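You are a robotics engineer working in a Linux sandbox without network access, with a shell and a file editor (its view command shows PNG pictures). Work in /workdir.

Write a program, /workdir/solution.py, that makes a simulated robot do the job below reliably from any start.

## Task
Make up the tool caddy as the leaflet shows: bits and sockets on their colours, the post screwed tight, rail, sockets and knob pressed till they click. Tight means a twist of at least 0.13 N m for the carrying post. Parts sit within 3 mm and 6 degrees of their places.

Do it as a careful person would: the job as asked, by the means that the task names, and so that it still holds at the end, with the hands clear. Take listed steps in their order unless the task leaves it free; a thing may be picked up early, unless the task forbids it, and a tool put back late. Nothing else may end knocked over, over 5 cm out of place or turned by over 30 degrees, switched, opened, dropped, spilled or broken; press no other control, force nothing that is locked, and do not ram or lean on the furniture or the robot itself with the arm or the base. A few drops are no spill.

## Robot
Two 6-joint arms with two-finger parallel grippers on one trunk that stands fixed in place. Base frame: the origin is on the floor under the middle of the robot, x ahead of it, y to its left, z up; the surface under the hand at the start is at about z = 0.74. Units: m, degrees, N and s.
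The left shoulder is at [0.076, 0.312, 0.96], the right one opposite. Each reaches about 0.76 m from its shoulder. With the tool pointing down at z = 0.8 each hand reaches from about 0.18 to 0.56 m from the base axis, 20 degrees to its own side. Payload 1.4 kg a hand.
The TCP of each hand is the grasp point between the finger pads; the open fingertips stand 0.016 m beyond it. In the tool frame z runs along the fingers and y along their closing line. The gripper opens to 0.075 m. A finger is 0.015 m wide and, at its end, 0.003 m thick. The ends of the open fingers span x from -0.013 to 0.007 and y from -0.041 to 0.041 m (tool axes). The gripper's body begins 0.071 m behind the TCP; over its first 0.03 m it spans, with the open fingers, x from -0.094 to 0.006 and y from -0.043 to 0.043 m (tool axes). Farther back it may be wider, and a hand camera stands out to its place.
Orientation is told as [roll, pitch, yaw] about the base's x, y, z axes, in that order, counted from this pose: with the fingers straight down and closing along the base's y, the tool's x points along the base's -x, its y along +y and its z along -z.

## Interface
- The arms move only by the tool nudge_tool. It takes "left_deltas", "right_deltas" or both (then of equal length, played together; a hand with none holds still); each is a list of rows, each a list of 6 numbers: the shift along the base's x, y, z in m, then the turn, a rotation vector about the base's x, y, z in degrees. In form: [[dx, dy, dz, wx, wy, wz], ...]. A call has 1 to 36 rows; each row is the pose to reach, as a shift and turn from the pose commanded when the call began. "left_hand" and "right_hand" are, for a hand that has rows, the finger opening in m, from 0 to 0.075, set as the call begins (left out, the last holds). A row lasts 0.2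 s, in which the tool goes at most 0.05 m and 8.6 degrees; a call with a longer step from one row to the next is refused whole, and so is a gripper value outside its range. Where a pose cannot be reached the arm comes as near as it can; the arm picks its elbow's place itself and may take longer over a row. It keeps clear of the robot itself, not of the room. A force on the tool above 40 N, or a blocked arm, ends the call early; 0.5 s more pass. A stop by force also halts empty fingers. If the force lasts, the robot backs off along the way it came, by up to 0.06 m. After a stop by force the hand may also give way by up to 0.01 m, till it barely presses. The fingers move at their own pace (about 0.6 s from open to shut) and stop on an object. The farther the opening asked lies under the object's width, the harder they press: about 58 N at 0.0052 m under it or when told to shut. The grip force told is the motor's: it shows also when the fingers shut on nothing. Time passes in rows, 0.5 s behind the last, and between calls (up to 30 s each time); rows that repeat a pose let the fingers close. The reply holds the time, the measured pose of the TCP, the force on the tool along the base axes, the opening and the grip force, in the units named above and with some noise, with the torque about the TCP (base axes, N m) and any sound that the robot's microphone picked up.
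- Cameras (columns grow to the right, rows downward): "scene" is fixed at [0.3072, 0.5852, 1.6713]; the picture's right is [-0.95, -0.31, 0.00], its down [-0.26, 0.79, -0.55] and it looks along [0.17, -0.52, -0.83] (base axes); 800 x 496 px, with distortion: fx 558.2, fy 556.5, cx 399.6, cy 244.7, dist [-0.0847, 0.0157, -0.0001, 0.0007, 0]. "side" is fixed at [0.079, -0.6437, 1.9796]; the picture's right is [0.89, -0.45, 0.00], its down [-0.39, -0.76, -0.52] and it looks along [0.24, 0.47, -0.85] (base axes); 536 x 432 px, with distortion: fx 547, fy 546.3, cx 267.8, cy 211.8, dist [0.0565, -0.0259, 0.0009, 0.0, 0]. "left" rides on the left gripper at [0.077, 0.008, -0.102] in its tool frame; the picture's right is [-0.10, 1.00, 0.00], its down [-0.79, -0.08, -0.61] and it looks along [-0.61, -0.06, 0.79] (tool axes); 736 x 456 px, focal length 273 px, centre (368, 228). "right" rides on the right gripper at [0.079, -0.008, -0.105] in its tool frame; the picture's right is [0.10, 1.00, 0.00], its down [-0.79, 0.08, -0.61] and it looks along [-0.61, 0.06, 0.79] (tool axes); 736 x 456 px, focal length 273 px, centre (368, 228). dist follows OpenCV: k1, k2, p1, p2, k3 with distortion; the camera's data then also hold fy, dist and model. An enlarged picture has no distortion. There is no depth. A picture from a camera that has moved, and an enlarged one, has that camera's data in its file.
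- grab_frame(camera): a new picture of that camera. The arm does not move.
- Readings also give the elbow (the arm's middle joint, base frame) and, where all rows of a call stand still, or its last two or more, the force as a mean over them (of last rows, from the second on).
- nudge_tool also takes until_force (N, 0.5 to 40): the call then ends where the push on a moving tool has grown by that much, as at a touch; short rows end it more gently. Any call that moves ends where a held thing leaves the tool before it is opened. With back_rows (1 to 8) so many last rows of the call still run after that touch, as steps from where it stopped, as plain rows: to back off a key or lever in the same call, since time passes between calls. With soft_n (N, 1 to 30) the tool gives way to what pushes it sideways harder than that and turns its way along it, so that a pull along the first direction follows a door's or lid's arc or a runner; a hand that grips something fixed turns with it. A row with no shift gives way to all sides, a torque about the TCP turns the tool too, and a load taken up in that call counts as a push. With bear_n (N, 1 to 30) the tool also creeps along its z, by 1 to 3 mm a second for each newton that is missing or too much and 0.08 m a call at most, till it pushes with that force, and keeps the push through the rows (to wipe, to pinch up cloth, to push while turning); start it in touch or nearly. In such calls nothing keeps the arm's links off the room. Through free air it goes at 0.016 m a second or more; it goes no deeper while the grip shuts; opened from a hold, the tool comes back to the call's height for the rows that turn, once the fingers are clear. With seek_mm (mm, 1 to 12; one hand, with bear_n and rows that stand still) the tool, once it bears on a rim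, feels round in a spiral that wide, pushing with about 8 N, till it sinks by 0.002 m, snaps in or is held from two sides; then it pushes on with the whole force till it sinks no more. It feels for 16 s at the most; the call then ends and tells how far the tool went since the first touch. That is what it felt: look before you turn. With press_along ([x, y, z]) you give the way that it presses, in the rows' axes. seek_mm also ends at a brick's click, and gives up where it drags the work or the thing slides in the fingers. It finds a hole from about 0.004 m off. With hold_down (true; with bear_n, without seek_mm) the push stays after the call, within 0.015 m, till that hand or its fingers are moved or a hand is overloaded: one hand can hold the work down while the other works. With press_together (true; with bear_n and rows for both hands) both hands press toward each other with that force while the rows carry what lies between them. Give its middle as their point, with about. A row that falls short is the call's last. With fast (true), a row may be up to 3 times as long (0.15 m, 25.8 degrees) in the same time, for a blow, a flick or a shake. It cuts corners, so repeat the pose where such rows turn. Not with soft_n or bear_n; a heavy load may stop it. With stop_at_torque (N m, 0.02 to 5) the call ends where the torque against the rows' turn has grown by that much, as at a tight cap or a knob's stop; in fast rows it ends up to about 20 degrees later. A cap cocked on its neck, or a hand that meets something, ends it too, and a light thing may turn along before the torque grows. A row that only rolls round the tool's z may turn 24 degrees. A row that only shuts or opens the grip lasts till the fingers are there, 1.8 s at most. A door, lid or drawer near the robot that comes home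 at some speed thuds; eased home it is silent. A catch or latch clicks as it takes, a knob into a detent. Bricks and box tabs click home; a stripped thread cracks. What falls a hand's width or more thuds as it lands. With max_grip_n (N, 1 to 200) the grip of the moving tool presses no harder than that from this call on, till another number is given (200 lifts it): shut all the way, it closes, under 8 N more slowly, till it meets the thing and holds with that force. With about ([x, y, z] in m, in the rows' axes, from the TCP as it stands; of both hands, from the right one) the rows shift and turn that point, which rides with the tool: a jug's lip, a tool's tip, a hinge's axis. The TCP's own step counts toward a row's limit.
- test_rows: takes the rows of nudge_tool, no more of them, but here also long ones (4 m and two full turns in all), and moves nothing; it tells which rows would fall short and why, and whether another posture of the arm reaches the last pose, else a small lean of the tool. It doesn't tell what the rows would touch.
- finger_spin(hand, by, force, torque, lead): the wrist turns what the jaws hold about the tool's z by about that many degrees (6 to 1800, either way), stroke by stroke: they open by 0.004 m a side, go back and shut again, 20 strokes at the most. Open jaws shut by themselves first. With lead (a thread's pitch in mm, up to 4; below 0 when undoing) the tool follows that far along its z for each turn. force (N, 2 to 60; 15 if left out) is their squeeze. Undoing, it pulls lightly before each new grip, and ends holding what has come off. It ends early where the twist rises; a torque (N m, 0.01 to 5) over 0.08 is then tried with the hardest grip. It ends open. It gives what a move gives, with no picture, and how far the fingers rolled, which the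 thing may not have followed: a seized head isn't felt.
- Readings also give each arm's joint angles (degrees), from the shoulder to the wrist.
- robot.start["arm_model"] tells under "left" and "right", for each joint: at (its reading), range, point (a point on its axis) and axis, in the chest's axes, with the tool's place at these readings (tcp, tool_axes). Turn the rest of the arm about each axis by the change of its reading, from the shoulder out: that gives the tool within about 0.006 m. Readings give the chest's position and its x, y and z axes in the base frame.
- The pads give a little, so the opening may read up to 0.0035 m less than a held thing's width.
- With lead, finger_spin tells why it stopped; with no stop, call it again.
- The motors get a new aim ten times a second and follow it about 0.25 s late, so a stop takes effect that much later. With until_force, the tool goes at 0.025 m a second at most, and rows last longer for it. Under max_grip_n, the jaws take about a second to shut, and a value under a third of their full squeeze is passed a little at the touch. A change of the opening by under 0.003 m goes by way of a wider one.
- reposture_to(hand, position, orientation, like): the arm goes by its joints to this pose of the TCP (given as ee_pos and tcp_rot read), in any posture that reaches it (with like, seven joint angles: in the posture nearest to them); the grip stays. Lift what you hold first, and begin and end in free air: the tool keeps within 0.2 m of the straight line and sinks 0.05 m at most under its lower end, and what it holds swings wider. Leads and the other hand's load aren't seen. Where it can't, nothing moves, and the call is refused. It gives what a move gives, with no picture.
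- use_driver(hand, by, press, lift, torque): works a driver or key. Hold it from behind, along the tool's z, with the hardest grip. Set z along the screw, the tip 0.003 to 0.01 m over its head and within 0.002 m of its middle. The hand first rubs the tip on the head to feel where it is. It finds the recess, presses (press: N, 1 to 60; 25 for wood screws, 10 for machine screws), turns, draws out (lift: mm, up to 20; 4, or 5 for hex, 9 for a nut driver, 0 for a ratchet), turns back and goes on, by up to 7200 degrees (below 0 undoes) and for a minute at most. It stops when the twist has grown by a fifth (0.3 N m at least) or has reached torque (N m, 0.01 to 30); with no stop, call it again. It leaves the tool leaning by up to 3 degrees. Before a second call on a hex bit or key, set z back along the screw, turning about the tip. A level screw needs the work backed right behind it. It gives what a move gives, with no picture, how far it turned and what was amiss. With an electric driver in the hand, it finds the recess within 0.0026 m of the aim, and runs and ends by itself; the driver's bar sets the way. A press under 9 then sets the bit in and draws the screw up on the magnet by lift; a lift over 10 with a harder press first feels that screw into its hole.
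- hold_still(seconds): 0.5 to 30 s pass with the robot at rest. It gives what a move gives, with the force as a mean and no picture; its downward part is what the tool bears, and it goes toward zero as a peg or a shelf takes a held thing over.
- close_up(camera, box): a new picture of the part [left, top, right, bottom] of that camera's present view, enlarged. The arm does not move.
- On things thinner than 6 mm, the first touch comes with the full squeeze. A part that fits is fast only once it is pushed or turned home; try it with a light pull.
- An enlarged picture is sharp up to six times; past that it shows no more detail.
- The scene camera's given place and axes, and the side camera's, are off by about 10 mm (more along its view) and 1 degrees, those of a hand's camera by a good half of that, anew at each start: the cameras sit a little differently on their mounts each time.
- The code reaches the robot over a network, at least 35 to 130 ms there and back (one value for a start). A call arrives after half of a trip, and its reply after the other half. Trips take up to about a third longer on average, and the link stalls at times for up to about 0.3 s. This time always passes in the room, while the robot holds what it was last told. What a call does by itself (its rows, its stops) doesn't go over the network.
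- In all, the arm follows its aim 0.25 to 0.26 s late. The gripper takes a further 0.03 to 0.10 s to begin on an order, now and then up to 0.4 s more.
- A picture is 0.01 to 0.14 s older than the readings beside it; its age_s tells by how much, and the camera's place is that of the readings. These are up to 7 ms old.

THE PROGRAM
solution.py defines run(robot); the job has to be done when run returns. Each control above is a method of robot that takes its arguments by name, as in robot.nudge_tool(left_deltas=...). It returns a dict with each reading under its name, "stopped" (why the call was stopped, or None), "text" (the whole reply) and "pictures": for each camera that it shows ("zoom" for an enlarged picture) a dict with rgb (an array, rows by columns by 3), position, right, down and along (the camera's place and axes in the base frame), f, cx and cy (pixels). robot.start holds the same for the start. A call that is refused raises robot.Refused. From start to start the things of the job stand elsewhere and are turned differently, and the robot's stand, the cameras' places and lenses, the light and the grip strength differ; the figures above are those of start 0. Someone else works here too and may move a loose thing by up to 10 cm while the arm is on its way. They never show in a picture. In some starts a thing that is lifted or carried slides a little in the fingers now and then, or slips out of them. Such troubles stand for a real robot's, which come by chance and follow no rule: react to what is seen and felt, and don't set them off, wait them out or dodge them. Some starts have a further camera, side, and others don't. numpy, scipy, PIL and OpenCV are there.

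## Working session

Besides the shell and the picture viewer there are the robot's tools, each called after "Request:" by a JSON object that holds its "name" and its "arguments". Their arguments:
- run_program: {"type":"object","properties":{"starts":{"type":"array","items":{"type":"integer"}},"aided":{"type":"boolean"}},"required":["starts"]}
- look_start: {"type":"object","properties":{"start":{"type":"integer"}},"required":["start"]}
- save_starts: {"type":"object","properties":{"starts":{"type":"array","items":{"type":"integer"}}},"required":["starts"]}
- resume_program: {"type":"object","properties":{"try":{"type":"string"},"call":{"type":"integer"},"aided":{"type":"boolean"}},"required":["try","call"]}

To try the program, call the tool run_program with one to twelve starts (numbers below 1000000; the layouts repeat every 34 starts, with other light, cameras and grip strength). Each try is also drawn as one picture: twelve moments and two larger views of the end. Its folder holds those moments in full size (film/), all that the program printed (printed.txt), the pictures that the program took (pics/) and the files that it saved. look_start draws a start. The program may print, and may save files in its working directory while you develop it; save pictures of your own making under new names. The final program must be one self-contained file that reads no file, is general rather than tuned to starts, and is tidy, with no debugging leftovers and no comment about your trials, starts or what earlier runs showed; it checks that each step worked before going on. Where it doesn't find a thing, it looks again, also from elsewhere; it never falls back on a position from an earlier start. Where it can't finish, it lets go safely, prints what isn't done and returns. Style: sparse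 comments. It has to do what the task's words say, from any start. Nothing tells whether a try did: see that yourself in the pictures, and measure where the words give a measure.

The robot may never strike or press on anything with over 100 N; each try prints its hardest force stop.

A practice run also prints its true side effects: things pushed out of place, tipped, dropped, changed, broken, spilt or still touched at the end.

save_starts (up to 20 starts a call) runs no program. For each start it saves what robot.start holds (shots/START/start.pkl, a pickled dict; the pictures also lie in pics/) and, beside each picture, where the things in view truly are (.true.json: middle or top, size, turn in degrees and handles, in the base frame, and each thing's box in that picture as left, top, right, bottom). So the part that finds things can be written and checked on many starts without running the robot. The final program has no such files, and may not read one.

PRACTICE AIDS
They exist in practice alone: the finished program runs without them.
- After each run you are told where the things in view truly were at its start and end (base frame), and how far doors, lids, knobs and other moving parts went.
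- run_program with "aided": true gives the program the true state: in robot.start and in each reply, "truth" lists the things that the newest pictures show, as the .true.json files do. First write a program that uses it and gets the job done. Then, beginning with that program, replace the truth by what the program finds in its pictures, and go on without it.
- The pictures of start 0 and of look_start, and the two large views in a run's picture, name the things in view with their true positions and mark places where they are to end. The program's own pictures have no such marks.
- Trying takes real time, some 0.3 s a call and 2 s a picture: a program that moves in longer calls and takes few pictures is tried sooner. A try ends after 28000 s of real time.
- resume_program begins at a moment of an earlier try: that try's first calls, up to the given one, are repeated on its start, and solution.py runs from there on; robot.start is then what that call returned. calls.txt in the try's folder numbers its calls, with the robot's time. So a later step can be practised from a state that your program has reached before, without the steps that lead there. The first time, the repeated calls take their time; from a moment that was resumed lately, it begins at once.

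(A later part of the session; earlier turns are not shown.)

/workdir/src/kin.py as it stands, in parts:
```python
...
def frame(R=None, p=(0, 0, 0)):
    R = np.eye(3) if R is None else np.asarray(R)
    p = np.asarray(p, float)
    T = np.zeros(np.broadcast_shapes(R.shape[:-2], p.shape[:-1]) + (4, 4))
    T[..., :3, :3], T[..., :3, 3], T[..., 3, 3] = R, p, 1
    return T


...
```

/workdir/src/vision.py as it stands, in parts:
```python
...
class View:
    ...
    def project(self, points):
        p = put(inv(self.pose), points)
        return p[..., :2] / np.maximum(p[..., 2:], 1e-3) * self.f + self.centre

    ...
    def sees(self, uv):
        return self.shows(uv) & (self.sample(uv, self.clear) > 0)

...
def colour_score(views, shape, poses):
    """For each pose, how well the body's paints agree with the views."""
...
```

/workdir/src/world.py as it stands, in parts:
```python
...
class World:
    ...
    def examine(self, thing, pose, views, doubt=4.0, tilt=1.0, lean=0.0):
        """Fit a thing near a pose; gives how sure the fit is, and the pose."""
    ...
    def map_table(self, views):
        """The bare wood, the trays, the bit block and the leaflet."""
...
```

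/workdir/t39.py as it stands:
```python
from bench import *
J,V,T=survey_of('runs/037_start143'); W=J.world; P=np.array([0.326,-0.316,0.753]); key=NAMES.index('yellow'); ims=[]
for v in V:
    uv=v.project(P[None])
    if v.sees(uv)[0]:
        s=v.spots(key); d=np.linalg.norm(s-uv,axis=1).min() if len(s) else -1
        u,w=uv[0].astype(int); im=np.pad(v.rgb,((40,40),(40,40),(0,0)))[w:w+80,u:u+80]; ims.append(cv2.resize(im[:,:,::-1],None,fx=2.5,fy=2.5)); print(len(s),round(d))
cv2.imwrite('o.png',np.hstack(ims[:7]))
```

View /workdir/o.png

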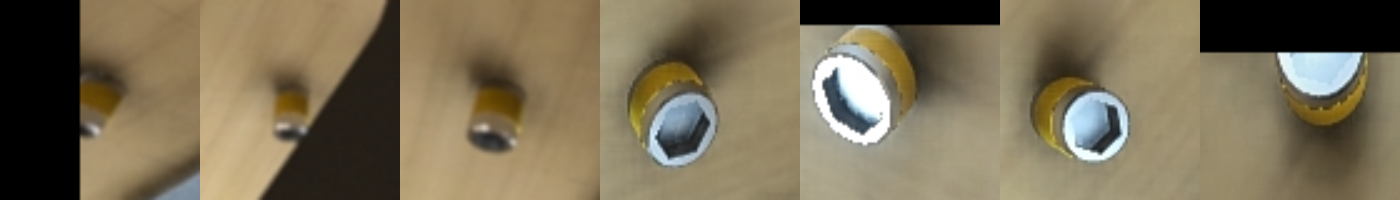

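```bash
cd /workdir && sed -n 17,28p src/shapes.py | cut -c1-200; sed -n 12,21p src/vision.py; grep -n "def colour_score" -A24 src/vision.py; cat >> t39.py <<'EOF'
print()
for v in V:
    uv=v.project(P[None])
    if v.sees(uv)[0]:
        u,w=uv[0].astype(int); im=np.pad(v.image,((30,30),(30,30),(0,0)))[w:w+60,u:u+60]; h=cv2.cvtColor(im.astype(np.float32),cv2.COLOR_RGB2HSV).reshape(-1,3)
        m=h[:,1]>.72; print(v.arm.hand,m.sum(),np.percentile(h[m],[15,50,85],axis=0).T.round(2).tolist() if m.any() else '', 'wood',np.median(h,0).round(2))
s=W.sockets[2]; W.map_table(V); print(W.examine(s,frame(None,(0.326,-0.316,0.74)),V), colour_score(V,s.shape,frame(None,(0.326,-0.316,0.74))[None]))
EOF
python3 t39.py | tail -13
```

```text
    'teal': ((42, 82, 90), (165, 203, 0.3, 0.7, 15, 150)),
    'grey': ((85, 90, 98), (-180, 360, 0, 0.24, 28, 125)),
    'amber': ((190, 140, 20), (37.5, 47, 0.8, 1, 50, 255)),
    'lime': ((130, 175, 35), (62, 95, 0.4, 1, 50, 255)),
    'brick': ((175, 75, 45), (8, 17, 0.55, 0.88, 50, 255)),
    'mint': ((25, 170, 95), (128, 156, 0.55, 1, 35, 255)),
    'wood': ((160, 120, 70), (26, 52, 0.3, 0.74, 25, 230)),
    'tray': ((120, 135, 150), (-180, 360, 0, 0.27, 45, 230)),
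    'dark': ((45, 45, 42), (-180, 360, 0, 0.5, 0, 70)),
    'steel': ((140, 145, 148), (-180, 360, 0, 0.42, 30, 255)),
    'mixed': ((0, 0, 0), (-180, 360, 0, 1, 0, 255)),
}
    total = np.linalg.norm(rgb, axis=-1)
    r, g, b = np.moveaxis(rgb, -1, 0) / total
    return np.stack([(2 * r - g - b) * 0.41, (g - b) * 0.71, 0.22 * np.log(total)], -1)


SHADES = shade([paint[0] for paint in PAINT.values()])
RANGES = np.array([paint[1] for paint in PAINT.values()], np.float32)
FINGERS, PALM = [Shape(finger_solids(side)) for side in (1, -1)], Shape(palm_solids())


225:def colour_score(views, shape, poses):
226-    """For each pose, how well the body's paints agree with the views."""
227-    points, normals, colours = shape.patches()
228-    world, facing = put(poses, points), normals @ np.swapaxes(poses[:, :3, :3], 1, 2)
229-    hits, seen = np.zeros((2,) + world.shape[:2], np.float32)
230-    for view in views:
231-        k = np.flatnonzero(view.shows(view.project(put(poses, shape.middle[None])[:, 0]), -300 * shape.radius / 0.1))
232-        if len(k):
233-            uv, to_eye = view.project(world[k]), view.eye - world[k]
234-            slant = (facing[k] * to_eye).sum(-1) / np.linalg.norm(to_eye, axis=-1)
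235-            weight = view.sees(uv) * np.clip(2.5 * slant - 0.4, 0, 1)
236-            hits[k] += weight * likeness(view.sample(uv), colours)
237-            seen[k] += weight
238-    groups = (colours[:, None] == np.unique(colours)).astype(np.float32)
239-    hits, seen = hits @ groups, seen @ groups
240-    return np.exp(np.log((hits + 0.3) / (seen + 1) + 0.05).mean(1)) - 0.05
241-
242-
243-def edge_score(views, profile, poses):
244-    """For each pose of a turned body, how well its flanks lie on edges."""
245-    heights, radii = np.array(profile).T * MM
246-    hits, seen = np.zeros((2, len(poses)), np.float32)
247-    for view in views:
248-        k = np.flatnonzero(view.shows(view.project(poses[:, :3, 3] + poses[:, :3, 2] * heights.mean()), -10))
249-        if not len(k):
2 16

left 135 [[39.2, 40.23, 40.85], [0.8, 0.9, 0.93], [86.0, 97.0, 104.0]] wood [ 36.     0.36 115.  ]
left 75 [[39.4, 40.22, 41.08], [0.75, 0.86, 0.93], [95.1, 108.0, 124.0]] wood [ 36.56   0.36 150.  ]
left 154 [[39.69, 40.71, 41.36], [0.79, 0.9, 0.95], [81.0, 94.0, 110.05]] wood [ 37.5    0.39 145.  ]
right 175 [[43.13, 43.83, 46.09], [0.76, 0.82, 0.87], [113.0, 123.0, 133.0]] wood [ 43.32   0.31 142.  ]
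right 64 [[43.15, 43.43, 43.74], [0.73, 0.75, 0.78], [124.45, 136.0, 144.0]] wood [ 45.     0.22 155.  ]
right 141 [[42.67, 43.92, 45.15], [0.74, 0.8, 0.85], [107.0, 119.0, 127.0]] wood [ 43.33   0.29 151.  ]
right 104 [[42.31, 43.26, 44.18], [0.74, 0.78, 0.84], [110.45, 122.5, 138.55]] wood [ 42.67   0.27 114.  ]
(np.float64(0.6547655461949089), array([[ 1.    , -0.    ,  0.0002,  0.3258],
       [ 0.    ,  1.    , -0.0014, -0.3244],
       [-0.0002,  0.0014,  1.    ,  0.739 ],
       [ 0.    ,  0.    ,  0.    ,  1.    ]])) [0.3311]
```

```bash
cd /workdir; ls; wc -l src/*.py; grep -n "PAINT" -A22 src/shapes.py | head -70
```

```text
CAL0.pkl
P7.pkl
__pycache__
a.out
a.txt
ana.py
b.txt
bench.py
build.py
cal0.py
cal1.py
cal10.pkl
cal2.py
cal3.py
cal4.py
cal6.pkl
ck.py
d2.sh
dbgp.py
dev.py
dims.py
dl.py
e1.py
e2.py
ed.py
ev.py
exp.py
fr.py
mem.py
mont.py
o.png
o1.png
o1.py
o1.txt
o2.png
o2.py
o3.png
o3.py
o4.py
o5.py
o6.py
obs.pkl
off.py
ov.py
p1.py
p2.py
pics
pv.py
runs
shots
snd.py
solution.py
src
src_old4
src_old5
src_old6
st.py
start0
t1.py
t10.py
t11.py
t12.py
t13.py
t14.py
t15.py
t16.py
t17.py
t18.py
t19.py
t2.out
t2.py
t20.py
t21.py
t22.py
t23.py
t24.py
t25.py
t26.py
t27.py
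t28.py
t29.py
t3.py
t30.py
t31.py
t32.py
t33.py
t34.py
t35.py
t36.py
t37.py
t38.py
t39.py
t4.py
t5.py
t6.py
t7.out
t7.py
t8.py
t9.py
tj.py
tr.py
truth.py
v
vs.pkl
x20.py
   182 src/arm.py
   101 src/calib.py
    30 src/debug.py
   695 src/job.py
   136 src/kin.py
   136 src/parts.py
   310 src/plan.py
   131 src/shapes.py
   268 src/vision.py
   353 src/world.py
  2342 total
8:PAINT = {
9-    'red': ((175, 35, 35), (-7, 5, 0.6, 1, 30, 255)),
10-    'orange': ((205, 100, 30), (18, 27, 0.7, 1, 50, 255)),
11-    'yellow': ((200, 175, 30), (45, 56, 0.66, 1, 50, 255)),
12-    'green': ((40, 140, 60), (112, 146, 0.52, 1, 25, 255)),
13-    'blue': ((35, 75, 190), (217, 238, 0.48, 1, 30, 255)),
14-    'purple': ((100, 50, 160), (255, 304, 0.4, 1, 25, 255)),
15-    'white': ((205, 208, 205), (-180, 360, 0, 0.24, 115, 255)),
16-    'black': ((30, 32, 35), (-180, 360, 0, 0.45, 0, 52)),
17-    'teal': ((42, 82, 90), (165, 203, 0.3, 0.7, 15, 150)),
18-    'grey': ((85, 90, 98), (-180, 360, 0, 0.24, 28, 125)),
19-    'amber': ((190, 140, 20), (37.5, 47, 0.8, 1, 50, 255)),
20-    'lime': ((130, 175, 35), (62, 95, 0.4, 1, 50, 255)),
21-    'brick': ((175, 75, 45), (8, 17, 0.55, 0.88, 50, 255)),
22-    'mint': ((25, 170, 95), (128, 156, 0.55, 1, 35, 255)),
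23-    'wood': ((160, 120, 70), (26, 52, 0.3, 0.74, 25, 230)),
24-    'tray': ((120, 135, 150), (-180, 360, 0, 0.27, 45, 230)),
25-    'dark': ((45, 45, 42), (-180, 360, 0, 0.5, 0, 70)),
26-    'steel': ((140, 145, 148), (-180, 360, 0, 0.42, 30, 255)),
27-    'mixed': ((0, 0, 0), (-180, 360, 0, 1, 0, 255)),
28-}
29:NAMES = list(PAINT)
30-COLOURS = NAMES[:8]
31-STEEL, MIXED = NAMES.index('steel'), NAMES.index('mixed')
32-
33-
34-class Shape:
35-    """A body made of convex solids, each given as (points in mm, colour, trust in its edges)."""
36-
37-    def __init__(self, solids):
38-        planes, edges, starts, balls = [], [], [], []
39-        for i, (points, _, _) in enumerate(solids):
40-            points = np.asarray(points, float) * MM
41-            hull = ConvexHull(points)
42-            _, first, face = np.unique(hull.equations.round(4) + 0.0, axis=0, return_index=True, return_inverse=True)
43-            face = face.ravel() + len(planes)
44-            starts.append(len(planes))
45-            planes += list(hull.equations[first])
46-            for a, neighbours in enumerate(hull.neighbors):
47-                for k, b in enumerate(neighbours):
48-                    if face[a] < face[b]:
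49-                        edges.append([*points[np.delete(hull.simplices[a], k)].ravel(), face[a], face[b], i])
50-            middle = (points.min(0) + points.max(0)) / 2
51-            balls.append([*middle, np.linalg.norm(points - middle, axis=1).max()])
```

```bash
cd /workdir; cat src/vision.py
```

```text
import cv2
import numpy as np
from kin import *
from shapes import *
from parts import *
from arm import *


def shade(rgb):
    """Colour as two chroma axes and a weakly weighted brightness."""
    rgb = np.asarray(rgb, np.float32) + 6
    total = np.linalg.norm(rgb, axis=-1)
    r, g, b = np.moveaxis(rgb, -1, 0) / total
    return np.stack([(2 * r - g - b) * 0.41, (g - b) * 0.71, 0.22 * np.log(total)], -1)


SHADES = shade([paint[0] for paint in PAINT.values()])
RANGES = np.array([paint[1] for paint in PAINT.values()], np.float32)
FINGERS, PALM = [Shape(finger_solids(side)) for side in (1, -1)], Shape(palm_solids())


def likeness(rgb, colour):
    """How well each pixel of an array of rows passes for a paint, from 0 to 1."""
    h, s, v = np.moveaxis(cv2.cvtColor(rgb.astype(np.float32), cv2.COLOR_RGB2HSV), -1, 0)
    h0, h1, s0, s1, v0, v1 = RANGES[colour].T
    off_hue = abs((h - (h0 + h1) / 2 + 180) % 360 - 180) - (h1 - h0) / 2
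    miss = (off_hue / (1.5 + 0.1 * (h1 - h0)), np.maximum(s0 - s, s - s1) / 0.05, np.maximum(v0 - v, v - v1) / 12)
    return np.exp(-0.5 * sum(np.maximum(m, 0) ** 2 for m in miss))


def hand_bodies(tool, opening):
    return [(finger, tool @ frame(None, (0, side * opening / 2, 0))) for finger, side in zip(FINGERS, (1, -1))] + [(PALM, tool)]


class View:
    """A hand camera's picture with the posture it was taken in."""

    def __init__(self, picture, arm):
        self.image = cv2.GaussianBlur(np.asarray(picture['rgb'], np.uint8), (0, 0), 0.7)
        self.f, self.centre = picture['f'], np.array([picture['cx'], picture['cy']])
        self.size = np.array(self.image.shape[1::-1])
        self.arm, self.opening = arm, arm.opening
        self.q = solve(arm.hand, camera_pose(picture) @ inv(arm.mount), 0)[0]
        self.place()
        self.clear = np.ones(self.image.shape[:2], np.uint8)
        for shape, pose in self.own:
            for points in shape.solids:
                points = put(inv(self.pose) @ pose, points)
                if points[:, 2].min() > 0.005:
                    cv2.fillConvexPoly(self.clear, cv2.convexHull(self.project(put(self.pose, points)).astype(np.int32)), 0)
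        self.clear = cv2.erode(self.clear, np.ones((9, 9), np.uint8))
        self.blobs = {}

    def place(self):
        self.pose, self.tool = self.arm.camera(self.q), self.arm.true(self.q)
        self.own = hand_bodies(self.tool, self.opening)

    @property
    def eye(self):
        return self.pose[:3, 3]

    def project(self, points):
        p = put(inv(self.pose), points)
        return p[..., :2] / np.maximum(p[..., 2:], 1e-3) * self.f + self.centre

    def rays(self, uv):
        d = np.concatenate([(uv - self.centre) / self.f, np.ones(uv.shape[:-1] + (1,))], -1)
        return d / np.linalg.norm(d, axis=-1, keepdims=True) @ self.pose[:3, :3].T

    def ground(self, uv, z):
        d = self.rays(np.asarray(uv, float))
        return self.eye + d * ((z - self.eye[2]) / np.minimum(d[..., 2], -1e-3))[..., None]

    def shows(self, uv, margin=3):
        return ((uv > margin) & (uv < self.size - margin)).all(-1)

    def sample(self, uv, image=None):
        grid = np.clip(uv - 0.5, -9, 2000).astype(np.float32)
        parts = [cv2.remap(self.image if image is None else image, part[..., 0], part[..., 1], cv2.INTER_LINEAR,
                           borderMode=cv2.BORDER_REPLICATE) for part in np.array_split(grid, len(grid) // 30000 + 1)]
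        return np.concatenate(parts).astype(np.float32)

    def sees(self, uv):
        return self.shows(uv) & (self.sample(uv, self.clear) > 0)

    def spots(self, colour):
        """The middles of the patches of one paint."""
        if colour not in self.blobs:
            mask = (likeness(self.image[::2, ::2], colour) > 0.6) & (self.clear[::2, ::2] > 0)
            _, _, stats, middles = cv2.connectedComponentsWithStats(mask.astype(np.uint8))
            order = 1 + np.argsort(-stats[1:, 4])[:12]
            self.blobs[colour] = 2 * middles[order[stats[order, 4] >= 4]] + 0.5
        return self.blobs[colour]

    def cast(self, bodies, rays):
        depth, colour = np.full(len(rays), np.inf), np.full(len(rays), -1)
        for shape, pose in bodies:
            d, c = shape.cast(put(inv(pose), self.eye), rays @ pose[:3, :3])
            colour = np.where(d < depth, c, colour)
            depth = np.minimum(d, depth)
        return depth, colour


def outline(view, shape, pose, others, count):
    """Points on the edges of a body that the view should show, with the colours on their two sides."""
    front = shape.planes[:, :3] @ put(inv(pose), view.eye) + shape.planes[:, 3] > 0
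    a, b = front[shape.faces[:, 0]], front[shape.faces[:, 1]]
    edges = np.flatnonzero(((a != b) | (a & b & shape.sharp)) & (shape.trust[shape.owner] > 0))
    ends = shape.ends[edges]
    length = np.cumsum(np.linalg.norm(ends[:, 1] - ends[:, 0], axis=1))
    at = (np.arange(6 * count) + 0.5) / (6 * count) * length[-1]
    k = np.searchsorted(length, at)
    way = ends[k, 1] - ends[k, 0]
    way /= np.linalg.norm(way, axis=1)[:, None]
    local = ends[k, 1] - way * (length[k] - at)[:, None]
    points = put(pose, local)
    uv = view.project(points)
    tangent = view.project(put(pose, local + 1e-4 * way)) - uv
    reach = np.linalg.norm(points - view.eye, axis=1)
    scale = view.f / np.maximum(put(inv(view.pose), points)[:, 2], 0.02)
    stretch = np.linalg.norm(tangent, axis=1) + 1e-9
    keep = np.flatnonzero(view.shows(uv, 4) & (stretch > 0.3e-4 * scale))
    keep = keep[np.linspace(0, len(keep) - 1, min(len(keep), 2 * count)).astype(int)]
    normal = (tangent[:, ::-1] * [1, -1] / stretch[:, None])[keep]
    local, uv, reach, scale, edge = local[keep], uv[keep], reach[keep], scale[keep], edges[k[keep]]
    step = normal * (0.45 * MM * scale)[:, None]
    rays = view.rays(np.concatenate([uv, uv - step, uv + step]))
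    depth, colour = (v.reshape(3, -1) for v in view.cast([(shape, pose)], rays))
    hidden = view.cast(list(others) + view.own, rays)[0].reshape(3, -1)
    crease = (a & b)[edge] & (colour[1] == STEEL)
    border = (colour[1] != colour[2]) & ((colour[1:] != MIXED).all(0) | (colour[1:] < 0).any(0))
    seen = (depth[0] > reach - 2.5 * MM) & (hidden.min(0) > reach - 1.5 * MM) & (border | crease)
    trust = shape.trust[shape.owner[edge]] * np.where(colour[1] == colour[2], 0.5, 1)
    return local[seen], uv[seen], normal[seen], scale[seen], colour[1:, seen].T, trust[seen]


def edge_peaks(view, uv, normal, reach, sides):
    """The five likeliest edges across each outline point: offsets in pixels and merits."""
    n = int(np.clip(reach.max(), 4, 60))
    step = np.maximum(reach / n, 0.7)[:, None]
    s = np.arange(-n - 3, n + 4) * step
    line = uv[:, None] + s[..., None] * normal[:, None]
    side = normal[:, None, ::-1] * [1.5, -1.5]
    rgb = (view.sample(line) + view.sample(line + side) + view.sample(line - side)) / 3
    change = rgb[:, 2:] - rgb[:, :-2]
    chroma = change - change.mean(-1, keepdims=True)
    slope = np.sqrt((change ** 2).mean(-1) + 3 * (chroma ** 2).mean(-1))
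    before, here, after = slope[:, 1:-3], slope[:, 2:-2], slope[:, 3:-1]
    tone = shade(rgb)
    agree = np.zeros(here.shape)
    for k, sign in ((0, 1), (1, -1)):
        known = (sides[:, k] >= 0) & (sides[:, k] < STEEL)
        miss = np.linalg.norm(tone - SHADES[sides[:, k]][:, None], axis=-1)
        agree += known[:, None] * sign * (miss[:, 6:] - miss[:, :-6])
    contrast = here / (rgb[:, 3:-3].mean(-1) + 40)
    merit = (here >= before) & (here > after) & (abs(s[:, 3:-3]) <= np.maximum(reach, 3)[:, None])
    merit = merit * contrast ** 2 / (contrast ** 2 + 0.07 ** 2) * (0.6 + 0.4 * np.tanh(agree / 0.1) - 0.15 * (agree < -0.03))
    offset = s[:, 3:-3] + step * 0.5 * (before - after) / np.minimum(before - 2 * here + after, -1e-6)
    best = np.argsort(-merit, axis=1)[:, :5]
    return np.take_along_axis(offset, best, 1), np.take_along_axis(merit, best, 1)


def measure(views, shape, pose, pivot, spread, others, count):
    """Edge evidence from all views, linear in a shift and turn of the body about its pivot."""
    found = []
    for view in views:
        local, uv, normal, scale, sides, trust = outline(view, shape, pose, others, count)
        if len(uv) < 4:
            continue
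        moved = put(pose @ pivot @ NUDGES @ inv(pivot), local)
        J = ((view.project(moved) - uv) * normal).sum(-1).T / 1e-5
        slop = (0.22 if len(views) == 1 else 0.6) * MM * scale
        reach = 2.5 * np.linalg.norm(J * spread, axis=1) + 2 * slop + 1
        offset, merit = edge_peaks(view, uv, normal, reach, sides)
        found.append((J, offset, merit, trust, np.hypot(slop, 0.5 if len(views) == 1 else 0.9)))
    return [np.concatenate(part) for part in zip(*found)]


NUDGES = np.array([twist(v) for v in np.eye(6) * 1e-5])
DRAWS = np.random.default_rng(0).normal(size=(24, 6))
DRAWS[0] = 0


def settle_pose(evidence, spread, drift, starts, doubt, share):
    """From several starts, the shift that puts most outline points on edges; also its weight and support."""
    J, offset, merit, trust, noise = evidence
    steps, swing = DRAWS[:starts] * doubt, np.linalg.norm(J * doubt, axis=1)
    products = (J[:, :, None] * J[:, None]).reshape(len(J), 36)
    for heat in (0.7, 0.5, 0.35, 0.25, 0.16, 0.1, 0.05, 0, 0):
        width = np.hypot(noise, heat * swing)
        miss = offset.T[:, None] - steps @ J.T
        appeal = merit.T[:, None] / (1 + (miss / width) ** 2) ** 2
        total = appeal.sum(0)
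        w = total / (total + 0.3) * trust / width ** 2 * share
        weight = (w @ products).reshape(-1, 6, 6)
        pull = (w * (appeal * miss).sum(0) / (total + 1e-9)) @ J - (drift + steps) / spread ** 2
        steps = steps + np.linalg.solve(weight + np.diag(spread ** -2.0), pull[..., None])[..., 0]
    near = np.minimum(merit.T[:, None] / 0.4, 1) / (1 + ((offset.T[:, None] - steps @ J.T) / (1.8 * noise)) ** 4)
    support = near.max(0) @ trust / trust.sum()
    best = (support - 0.004 * (((drift + steps) / spread) ** 2).sum(1)).argmax()
    return steps[best], weight[best], support[best]


class Fit:
    def __init__(self, pose, support=0.0, count=0, weight=np.zeros((6, 6))):
        self.pose, self.support, self.count, self.weight = pose, support, count, weight


def fit(views, shape, pose, spread, others=(), pivot=None, count=140):
    """Fit a body's pose to the edges in the views; spread is the doubt in mm and degrees along its own axes."""
    spread = np.maximum(spread, 0.01) * np.array([MM] * 3 + [np.pi / 180] * 3)
    pivot = frame(None, shape.middle if pivot is None else pivot)
    drift = np.zeros(6)
    for part, starts, points in ((1.0, 24, count * 2 // 3), (0.4, 12, count * 2 // 3), (0.08, 1, count)):
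        evidence = measure(views, shape, pose, pivot, spread * part, others, points)
        if not evidence or len(evidence[0]) < 12:
            return Fit(pose)
        share = min(1.0, 80 * len(views) / len(evidence[0]))
        step, weight, support = settle_pose(evidence, spread, drift, starts, spread * part, share)
        drift += step
        pose = pose @ pivot @ twist(step) @ inv(pivot)
    return Fit(pose, support, len(evidence[0]), weight)


def colour_score(views, shape, poses):
    """For each pose, how well the body's paints agree with the views."""
    points, normals, colours = shape.patches()
    world, facing = put(poses, points), normals @ np.swapaxes(poses[:, :3, :3], 1, 2)
    hits, seen = np.zeros((2,) + world.shape[:2], np.float32)
    for view in views:
        k = np.flatnonzero(view.shows(view.project(put(poses, shape.middle[None])[:, 0]), -300 * shape.radius / 0.1))
        if len(k):
            uv, to_eye = view.project(world[k]), view.eye - world[k]
            slant = (facing[k] * to_eye).sum(-1) / np.linalg.norm(to_eye, axis=-1)
            weight = view.sees(uv) * np.clip(2.5 * slant - 0.4, 0, 1)
            hits[k] += weight * likeness(view.sample(uv), colours)
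            seen[k] += weight
    groups = (colours[:, None] == np.unique(colours)).astype(np.float32)
    hits, seen = hits @ groups, seen @ groups
    return np.exp(np.log((hits + 0.3) / (seen + 1) + 0.05).mean(1)) - 0.05


def edge_score(views, profile, poses):
    """For each pose of a turned body, how well its flanks lie on edges."""
    heights, radii = np.array(profile).T * MM
    hits, seen = np.zeros((2, len(poses)), np.float32)
    for view in views:
        k = np.flatnonzero(view.shows(view.project(poses[:, :3, 3] + poses[:, :3, 2] * heights.mean()), -10))
        if not len(k):
            continue
        tone = np.log(view.image.astype(np.float32) + 25)
        gx, gy = (cv2.Sobel(tone, cv2.CV_32F, *d) / 8 for d in ((1, 0), (0, 1)))
        field = np.dstack([(gx * gx - gy * gy).sum(-1), 2 * (gx * gy).sum(-1)])
        field = cv2.GaussianBlur(field / (np.linalg.norm(field, axis=-1, keepdims=True) + 6e-4), (0, 0), view.f / 220)
        axis, foot = poses[k, :3, 2], poses[k, :3, 3]
        across = np.cross(axis, view.eye - foot)
        slant = np.linalg.norm(across, axis=1)
        across /= slant[:, None]
        worth = np.clip(4 * slant / np.linalg.norm(view.eye - foot, axis=1) - 1, 0, 1)[:, None]
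        flanks = []
        for side in (1, -1):
            uv = view.project(foot[:, None] + axis[:, None] * heights[:, None] + side * across[:, None] * radii[:, None])
            angle = 2 * np.arctan2(*(uv[:, -1] - uv[:, 0]).T[::-1])[:, None]
            f, weight = view.sample(uv, field), view.sees(uv) * worth
            flanks.append((weight * np.clip(-f[..., 0] * np.cos(angle) - f[..., 1] * np.sin(angle), 0, 0.5)).sum(1))
            seen[k] += weight.sum(1)
        hits[k] += 4 * np.sqrt(flanks[0] * flanks[1])
    return hits / (seen + 1.5 * len(heights))
```

```bash
cd /workdir; cat src/world.py; cat t39.py; cat bench.py
```

```text
import copy
import cv2
import numpy as np
from scipy.optimize import linear_sum_assignment
from kin import *
from vision import *
from calib import *
from debug import *

AREA = np.array([[0.1, -0.8], [1.0, 0.8]])
HOLES = np.array([(x, y, 0) for x in (-54, -18, 18, 54) for y in (-22.5, 22.5)]) * MM
POST_FLANK = [(z, 9) for z in (24, 32, 40, 48, 56)] + [(z, 11.3) for z in (66, 75, 84)]


class Thing:
    """Turns tells how many ways round it looks the same about its z; 0 for a turned body."""

    def __init__(self, name, solids, keys=(), turns=1, grips=()):
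        self.name, self.shape, self.keys, self.turns = name, Shape(solids), [NAMES.index(k) for k in keys], turns
        self.brim = BRIMS.get(name, self.shape.hi[2] / MM) - 3
        self.pose, self.grips, self.held, self.fitted = None, grips, False, False

    def at(self, pose):
        twin = copy.copy(self)
        twin.pose = pose
        return twin

    @property
    def middle(self):
        return put(self.pose, self.shape.middle)

    @property
    def upright(self):
        return self.pose[2, 2] > 0.94

    def rests(self, fallen):
        """The ways it can lie on a level floor."""
        tilts = [0] + ([np.pi / 2, np.pi] if fallen else []) + ([-np.pi / 2] if fallen and self.turns else [])
        tilts += [np.radians(55), np.radians(125)] if fallen and self.name == 'knob' else []
        for tilt in tilts:
            R = rot(0, tilt)
            yaws = np.arange(0, 360 / max(self.turns, 1), 3 if self.turns else 12) if self.turns or 0 < tilt < 3 else [0]
            yield frame(rot(2, np.radians(yaws)) @ R, (0, 0, -(self.shape.ends @ R[2]).min()))


class Part(Thing):
    """Its seat is given on the base. It stands depth mm over the seat when it misses, and rest mm, give or take play, when it is in.
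    Bias allows for the give of the fingers, along the hand's heading."""

    def __init__(self, name, solids, keys, turns, grips, seat, depth, snaps=False, carrier=None, rest=0, play=3, bias=0):
        super().__init__(name, solids, keys, turns, grips)
        self.seat, self.depth, self.rest = frame(None, np.add(seat, (0, 0, DECK)) * MM), depth, rest
        self.snaps, self.carrier, self.bias, self.play = snaps, carrier, bias, 1.5 if snaps else play
        self.fast = self.handled = False
        self.last, self.origin, self.searches, self.refuted = None, None, 0, []

    def lose(self, pose):
        self.pose, self.last, self.searches, self.fitted, self.held = None, pose, 0, False, False


def in_range(points):
    x, y = points[..., 0], points[..., 1]
    return (x > 0.19) & (abs(y) < 0.72) & (np.hypot(x - 0.06, abs(y) - 0.3) < 0.8)


def cells(step):
    return np.stack(np.meshgrid(*(np.arange(a, b, step) for a, b in AREA.T), indexing='ij'), -1)


def mosaic(views, z, step):
    """The table as seen from straight above."""
    xy = cells(step)
    points, total, weight = np.dstack([xy, np.full(xy.shape[:2], z)]), 0, 1e-9
    for view in views:
        uv = view.project(points)
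        w = (view.sees(uv) * ((view.eye[2] - z) / ((points - view.eye) ** 2).sum(-1)) ** 4)[..., None]
        total, weight = total + w * view.sample(uv), weight + w
    return total / weight


def oblong(tone, step, half, band, yaws, sides=4, zone=1):
    """Where the tone best steps down across all the sides of an oblong: merit, x, y, yaw."""
    n = int((np.hypot(*half) + 1.5 * band) / step)
    u = np.stack(np.meshgrid(*[np.arange(-n, n + 1) * step] * 2, indexing='ij'), -1)
    best = (-1,)
    for yaw in np.radians(yaws):
        local, merit = u @ rot(2, yaw)[:2, :2], zone
        for axis, sign in ((0, -1), (1, -1), (1, 1), (0, 1))[:sides]:
            out = sign * local[..., axis] - half[axis]
            kernel = -np.sign(out) * (abs(out) < band) * (abs(local[..., 1 - axis]) < half[1 - axis])
            contrast = cv2.filter2D(tone.astype(np.float32), -1, (2 * kernel / abs(kernel).sum()).astype(np.float32))
            merit = merit * np.tanh(np.maximum(contrast, 0.01)) ** (1 / sides)
        at = np.unravel_index(merit.argmax(), merit.shape)
        best = max(best, (merit.max(), *(AREA[0] + step * np.array(at)), yaw))
    return best


def agreed(points, colour, views, most):
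    """Those of the points, some way apart, at which most views show the paint."""
    hits, seen = np.zeros((2, len(points)))
    for view in views if len(points) else ():
        uv = view.project(points)[None]
        hits += view.sees(uv)[0] * likeness(view.sample(uv), colour)[0]
        seen += view.sees(uv)[0]
    kept = []
    for point in points[np.argsort(-hits / (seen + 1.5))]:
        if len(kept) < most and all(np.linalg.norm(point - other) > 0.008 for other in kept):
            kept.append(point)
    return kept


class World:
    def __init__(self):
        self.base = Thing('base', base_solids(), ('yellow', 'green'), grips=BASE_GRIPS)
        self.block, self.leaflet = Thing('block', block_solids(), turns=2), Thing('leaflet', leaflet_solids())
        self.trays = [Thing('tray', tray_solids(), grips=across([-125.7], 0, [23], 4.6, 90)) for _ in range(2)]
        spots = ('yellow', 'orange', 'green')
        self.level = Part('level', level_solids(), ('amber', 'lime'), 2, across((0, -12, 12, -24, 24, -31, 31), 0, (20, 25, 31), 16), (LEVEL_X, POST_Y, 0), 7)
        self.driver = Part('driver', driver_solids(), ('mint',), 1, DRIVER_GRIPS, (0, DRIVER_Y, 0), 12)
        self.post = Part('post', post_solids(), (), 0, around([80], 22.6), (0, POST_Y, 0), 11, rest=4.5)
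        self.knob = Part('knob', knob_solids(), ('brick',), 0, around((23, 31), 38), (0, POST_Y, 90), 10, True, self.post)
        self.rail = Part('rail', rail_solids(), spots, 1, RAIL_GRIPS, (0, RAIL_Y, 0), 8, True)
        self.holder = Part('holder', holder_solids(), spots, 1, across((0, -20, 20, -40, 40), 0, (20, 25, 31), 24), (0, HOLDER_Y, 0), 7)
        self.sockets = [Part(c + ' socket', socket_solids(c), (c,), 0, around((21, 27, 32), 2 * SOCKET_R[c]), (x, RAIL_Y, 10), 9, True, self.rail, bias=-0.7)
                        for c, x in SOCKET_X.items()]
        self.bits = [Part(c + ' bit', bit_solids(c), (c,), 0, around([36], 9.3), (x, HOLDER_Y, 4), 16, False, self.holder, play=10)
                     for c, x in BIT_X.items()]
        self.parts = [self.level, self.driver, self.post, self.knob, self.rail, *self.sockets, self.holder, *self.bits]
        self.things = [self.base, self.block, self.leaflet, *self.trays, *self.parts]
        self.table = None

    def known(self, *without):
        return [t for t in self.things if t.pose is not None and not t.held and t not in without]

    def bodies(self, *without):
        return [(t.shape, t.pose) for t in self.known(self.leaflet, *without)]

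    def move_base(self, pose):
        for part in self.parts:
            if part.fitted:
                part.pose = pose @ inv(self.base.pose) @ part.pose
        self.base.pose = pose

    def floor(self, points):
        """The height of what a loose thing would lie on there."""
        z = np.full(len(points), TABLE)
        for thing, top in zip((*self.trays, self.block, self.base, self.rail, self.holder), (4, 4, 17, DECK, DECK + 10, DECK + 20)):
            if thing.pose is not None and (thing.fitted or thing not in self.parts):
                z[(abs(put(inv(thing.pose), points)[:, :2]) < thing.shape.hi[:2]).all(1)] = TABLE + top * MM
        return z

    def best_views(self, thing, pose, views, most=4):
        ranked, others = [], self.bodies(thing)
        points = put(pose, thing.shape.middle + 0.4 * (thing.shape.corners() - thing.shape.middle))
        for view in views:
            uv = view.project(points)
            seen, reach = view.sees(uv), np.linalg.norm(points - view.eye, axis=1)
            if seen.any():
                seen &= view.cast(others, view.rays(uv))[0] > reach
                ranked.append((seen.mean() ** 2 * view.f ** 0.5 / reach.mean(), view))
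        return [view for merit, view in sorted(ranked, key=lambda r: -r[0])[:most] if merit > 0]

    def examine(self, thing, pose, views, doubt=4.0, tilt=1.0, lean=0.0):
        """Fit a thing near a pose; gives how sure the fit is, and the pose."""
        views = self.best_views(thing, pose, views)
        standing = pose[2, 2] > 0.94
        spread = [doubt, doubt, 1.5 * tilt] if standing else [doubt] * 3
        spread += [tilt, tilt, 0.8 * doubt] if thing.turns else [0.3 * tilt + lean] * 2 + [0] if standing else [2 * doubt] * 2 + [0]
        found = fit(views, thing.shape, pose, spread, self.bodies(thing), count=140 if thing.turns else 70)
        paint = 0.7 if thing is self.post else colour_score(views, thing.shape, found.pose[None])[0] if views else 0
        return found.support ** 2 * paint ** 0.5, found.pose

    def fit_base(self, view, about=None):
        """The base in one view. Its edges and dots fit in wrong places too, so a weak fit is tried against rivals."""
        base = self.base

        def attempt(pose, doubt):
            others = [(t.shape, pose @ inv(base.pose) @ t.pose if t.fitted else t.pose) for t in self.known(base, self.leaflet)]
            return fit([view], base.shape, pose, [doubt, doubt, 1.2, 0.3, 0.3, doubt / 3], others, about, 200)

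        def worth(found):
            moved = np.linalg.norm((found.pose - base.pose)[:2, 3]) > 0.012
            return found.support - 5 / (found.count + 1) + 0.5 * colour_score([view], base.shape, found.pose[None])[0] - 0.06 * moved

        found = attempt(base.pose, 3)
        if found.support < 0.85:
            log('   base first %.2f' % found.support)  #dbg
            merit, guess = guess_base(view, base, [0])
            rivals = [base.pose @ flat(x * MM, y * MM, 0, 0) for x in (-22, -11, -4, 4, 11, 22) for y in (-10, -3, 3, 10)] + [guess] * int(merit > 0.3)
            found = max([found] + [attempt(pose, 4) for pose in rivals], key=worth)
        return found

    def fit_held(self, view, part, hold):
        """A part in the fingers, where it may have slid down or swung round."""
        pad, others = frame(None, (0, 0, 0.008)), self.bodies()

        def attempt(shift, drop, swing, spread):
            pose = raised(view.tool @ pad @ frame(rot(1, np.radians(swing)), (shift * MM, 0, 0)) @ inv(hold @ pad), -drop * MM)
            return fit([view], part.shape, pose, np.multiply(spread, [1] * 5 + [bool(part.turns)]), others, (hold @ pad)[:3, 3])

        def worth(found):
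            moved = small(inv(view.tool @ pad) @ found.pose @ hold @ pad)
            strain = 7 * np.linalg.norm(moved[:3]) + (0.08 if part.turns else 0.3) * np.linalg.norm(moved[3:])
            return found.support - 10 / (found.count + 1) + 0.3 * colour_score([view], part.shape, found.pose[None])[0] - strain

        found = attempt(0, 0, 0, [1.5, 0.6, 1.2, 0.4, 1.5, 0.5])
        if found.support < 0.82:
            log('   held first %.2f' % found.support)  #dbg
            swings = (0, -10, 10, -22, 22, -36, 36, -52, 52) if part.turns else (0, -8, 8, -20, 20)
            starts = [(0, drop, swing) for drop in (0, 7, 14, 21) for swing in swings] + [(x, z, 0) for x in (-3, 0, 3) for z in (-3, 0, 3)]
            found = max([found] + [attempt(*start, [2, 0.6, 2, 0.4, 3, 0.5]) for start in starts], key=worth)
        return found

    def guesses(self, thing, views, fallen):
        """Poses that would put one of the thing's paints on a patch of that paint."""
        points, _, colours = thing.shape.patches()
        poses = [np.zeros((0, 4, 4))]
        for rest in thing.rests(fallen):
            for key in thing.keys:
                own = points[colours == key]
                anchors = [(x * MM, 0, 0.02) for x in (-92, -78, -60, -3)] if thing is self.driver else [own.mean(0)]
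                spots = put(rest, np.array(anchors)).swapaxes(0, 1)
                height = spots[0, 0, 2]
                found = [np.zeros((0, 3))]
                for view in views:
                    uv = view.spots(key)
                    found.append(view.ground(uv, self.floor(view.ground(uv, TABLE + 0.01 + height)) + height))
                found = np.concatenate(found)
                found = found[in_range(found)]
                for shape, pose in self.bodies(thing, self.base, *self.trays):
                    found = found[shape.distance(put(inv(pose), found)) > 0.002]
                found = agreed(found, key, views, 8 if len(rest) > 1 else 60)
                poses += [frame(None, place - spot) @ rest for place in found for spot in spots]
        return np.concatenate(poses)

    def post_guesses(self, fallen):
        poses, last = [], self.post.last
        for rest in list(self.post.rests(fallen and last is not None))[:2]:
            xy = cells(0.003 if len(rest) == 1 else 0.006).reshape(-1, 2)
            xy = xy[in_range(xy)]
            if len(rest) > 1:
                xy = xy[np.linalg.norm(xy - last[:2, 3], axis=1) < 0.18]
            places = np.c_[xy, self.floor(np.c_[xy, xy[:, 0] * 0 + TABLE])]
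            poses.append((frame(None, places)[:, None] @ rest).reshape(-1, 4, 4))
        return np.concatenate(poses)

    def find(self, thing, views, fallen=False):
        """Look for a thing all over the table; gives how sure the best find is, and its pose."""
        if thing is self.post:
            poses = self.post_guesses(fallen)
            merit = edge_score(views, POST_FLANK, poses)
        else:
            poses = self.guesses(thing, views, fallen)
            merit = colour_score(views, thing.shape, poses) if len(poses) else np.zeros(0)
        marks = put(poses, np.array([thing.shape.middle, thing.shape.middle + [0, 0, 0.02]] + [[0.02, 0, 0]] * (thing.turns > 0)))
        top, tries = merit.max(initial=0), []
        while len(tries) < 5 + 3 * fallen + 3 * (thing is self.driver) and merit.max(initial=0) > max(0.5 * top, 0.05):
            k = merit.argmax()
            tries.append((poses[k], (merit[k] / top) ** 0.3))
            merit[np.linalg.norm(marks - marks[k], axis=-1).max(1) < 0.012] = 0
        if thing.handled:
            seat = self.base.pose @ thing.seat
            tries += [(pose, 1) for pose in (thing.origin, seat, raised(seat, thing.depth * MM / 2), raised(seat, thing.depth * MM))]
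        best = (0, None)
        for pose, weight in tries:
            sure, pose = self.examine(thing, pose, views)
            sure *= weight * 0.7 ** sum(np.linalg.norm((pose - other)[:3, 3]) < 0.012 for other in thing.refuted[1:])
            sure *= 1 if pose[2, 2] > 0.94 else 0.8
            if thing.last is not None:
                sure *= np.interp(np.linalg.norm((pose - thing.last)[:2, 3]), (0.13, 0.3), (1, 0.5))
            if sure > best[0] and not self.overlaps(thing, pose):
                best = sure, pose
        return best

    def overlaps(self, thing, pose):
        points = put(pose, thing.shape.patches()[0])
        return any((shape.distance(put(inv(at), points)) < -0.0025).mean() > 0.1 for shape, at in self.bodies(thing, *self.mates(thing)))

    def mates(self, part):
        """The things that a part may stand in."""
        return [part.carrier] * part.handled + [self.block] * (part in self.bits)

    def map_table(self, views):
        """The bare wood, the trays, the bit block and the leaflet."""
        step = 0.004
        picture = mosaic(views, TABLE + 0.008, step)
        warmth = 5 * (picture[..., 0] - picture[..., 2]) / (picture.sum(-1) + 1)
        places = np.dstack([cells(step), np.full(warmth.shape, TABLE)]).reshape(-1, 3)
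        self.table = warmth > 0.3
        for thing in (*self.trays, self.block):
            thing.pose = None

        def cold():
            taken = (self.floor(places).reshape(warmth.shape) > TABLE) | (picture.sum(-1) < 5)
            return -np.where(taken, np.median(warmth[self.table]), warmth)

        def within(middle, half):
            return (abs(cells(step) - middle) < half).all(-1)

        for tray in self.trays:
            merit, x, y, yaw = oblong(cold(), step, (0.128, 0.118), 0.014, range(-16, 17, 4), 4, within((0.55, 0), (0.22, 0.5)))
            log('tray %.2f' % merit)  #dbg
            if merit > 0.15:
                tray.pose = fit(views, tray.shape, flat(x, y, TABLE, yaw), [4, 4, 0, 0, 0, 1.5], count=60).pose
        merit, x, y, yaw = oblong(cold(), step, (0.03, 0.22), 0.035, range(-20, 21, 4), 3, within((0.8, 0), (0.22, 0.36)))
        log('leaflet %.2f' % merit)  #dbg
        self.leaflet.pose = flat(x, y, TABLE, yaw) @ frame(None, (-0.03, 0, 0)) if merit > 0.12 else None
        in_tray = abs(self.floor(places) - TABLE - 0.004).reshape(warmth.shape) < MM
        merit, x, y, yaw = oblong(warmth * in_tray, step, (0.07, 0.037), 0.01, range(0, 180, 6))
        log('block %.2f' % merit)  #dbg
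        if merit > 0.2:
            self.block.pose = self.examine(self.block, flat(x, y, TABLE + 0.004, yaw), views, tilt=0.1)[1]

    def find_bits(self, bits, views):
        """Tell which bit stands in which hole of the block."""
        poses = flat(*self.block.pose[:2, 3], TABLE + 0.004, yaw_of(self.block.pose)) @ frame(None, HOLES)
        views = self.best_views(self.block, self.block.pose, views, 6)
        merit = np.array([colour_score(views, bit.shape, poses) for bit in bits])
        log('bits', merit.max(1).round(2), np.sort(merit, 1)[:, -2].round(2))  #dbg
        for i, k in zip(*linear_sum_assignment(-np.log(merit + 0.05))):
            if merit[i, k] > 0.1 and all(np.linalg.norm((poses[k] - other)[:3, 3]) > 0.008 for other in bits[i].refuted[1:]):
                bits[i].pose = poses[k]

    def take_stock(self, views):
        """Find all that is loose; a thing that these views miss is left where it was last seen."""
        loose = [part for part in (self.holder, self.rail, self.driver, self.level, self.knob, *self.sockets, self.post, *self.bits)
                 if not part.fitted and not part.held]
        before = [part.pose for part in loose]
        for part in loose:
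            part.pose = None
        self.map_table(views)
        bits = [bit for bit in self.bits if not bit.handled]
        if bits and self.block.pose is not None:
            self.find_bits(bits, views)
        for part, was in zip(loose, before):
            if part.pose is None:
                sure, pose = self.find(part, views, part.handled or part.searches > 0)
                part.pose = pose if sure > 0.2 else was
                log('found', part.name, '%.2f' % sure, '' if pose is None else pose[:3, 2:].T.round(3).ravel())  #dbg
            part.searches += part.pose is None
            part.fitted = part.handled and self.at_seat(part, part.pose)
        if self.leaflet.pose is not None:
            points = np.concatenate([put(inv(self.leaflet.pose) @ thing.pose, thing.shape.corners()) for thing in self.known(self.leaflet)])
            overlap = points[abs(points[:, 1]) < 0.24, 0].max(initial=-1) + 0.02
            self.leaflet.pose = self.leaflet.pose @ frame(None, (np.clip(overlap, 0, 0.08), 0, 0))

    def at_seat(self, part, pose):
        if pose is None:
            return False
        off = inv(self.base.pose @ part.seat) @ pose
        turned = abs(wrap(yaw_of(off) * part.turns)) / max(part.turns, 1)
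        slack = 1.5 * (part in self.bits)
        return np.hypot(*off[:2, 3]) / MM < 4 + slack and -7 < off[2, 3] / MM < 3 + slack + part.rest and off[2, 2] > np.cos(0.1) and turned < 0.1
from bench import *
J,V,T=survey_of('runs/037_start143'); W=J.world; P=np.array([0.326,-0.316,0.753]); key=NAMES.index('yellow'); ims=[]
for v in V:
    uv=v.project(P[None])
    if v.sees(uv)[0]:
        s=v.spots(key); d=np.linalg.norm(s-uv,axis=1).min() if len(s) else -1
        u,w=uv[0].astype(int); im=np.pad(v.rgb,((40,40),(40,40),(0,0)))[w:w+80,u:u+80]; ims.append(cv2.resize(im[:,:,::-1],None,fx=2.5,fy=2.5)); print(len(s),round(d))
cv2.imwrite('o.png',np.hstack(ims[:7]))
print()
for v in V:
    uv=v.project(P[None])
    if v.sees(uv)[0]:
        u,w=uv[0].astype(int); im=np.pad(v.image,((30,30),(30,30),(0,0)))[w:w+60,u:u+60]; h=cv2.cvtColor(im.astype(np.float32),cv2.COLOR_RGB2HSV).reshape(-1,3)
        m=h[:,1]>.72; print(v.arm.hand,m.sum(),np.percentile(h[m],[15,50,85],axis=0).T.round(2).tolist() if m.any() else '', 'wood',np.median(h,0).round(2))
s=W.sockets[2]; W.map_table(V); print(W.examine(s,frame(None,(0.326,-0.316,0.74)),V), colour_score(V,s.shape,frame(None,(0.326,-0.316,0.74))[None]))
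# python3 bench.py [-p] dirs... : run take_stock offline on the survey pictures
from ov import *
import world as wm, debug
from t6 import topdown, TN
def survey_of(dr):
    ck=min(glob.glob(dr+'/ck_*.pkl'),key=lambda f:int(f.split('_')[-1][:-4])); n=int(ck.split('_')[-1][:-4]); L=loadp(dr); J=offjob(ck)
    V=[getview(J,L,e[0]) for e in L[1:] if e[0]<=n and 'path' in e[3]]
    return J,V,truth(int(dr.split('start')[-1])%34)
def err(t,T):
    n=TN.get(t.name,t.name.replace(' ',' ringed '))
    if n not in T or t.pose is None: return None
    return np.linalg.norm(t.middle[:2]-T[n]['centre'][:2])*1e3
if __name__=='__main__':
    ims=[]; pics='-p' in sys.argv
    for dr in [a for a in sys.argv[1:] if a[0]!='-']:
        J,V,T=survey_of(dr); W=World(); W.base.pose=J.world.base.pose; S={}; t0=time.time()
        wm.log=lambda *a:S.__setitem__(a[1],a[2]) if a[0]=='found' else S.setdefault('m',[]).append(a[0][0]+a[0][-3:]) if a[0][:4]!='bits' else None
        W.take_stock(V); o=''
        for t in (W.holder,W.rail,W.driver,W.level,W.knob,*W.sockets,W.post):
            e=err(t,T); o+=' %s%s%s'%(t.name[:2],S.get(t.name,'')[1:],'!' if t.pose is None else '' if e is None else '(%.0f)'%e)
        eb=[err(b,T) for b in W.bits]
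        print(dr[-3:],''.join(S['m']),o,'bits',max(99 if e is None else round(e) for e in eb),'%.0fs'%(time.time()-t0),flush=True)
        if pics: im=topdown(W,V); cv2.putText(im,dr[-3:],(5,20),0,.7,(255,255,255),2); ims.append(im[20:400,40:700])
    if pics:
        while len(ims)%2: ims.append(ims[0]*0)
        cv2.imwrite('o.png',np.vstack([np.hstack(ims[i:i+2]) for i in range(0,len(ims),2)]))
```

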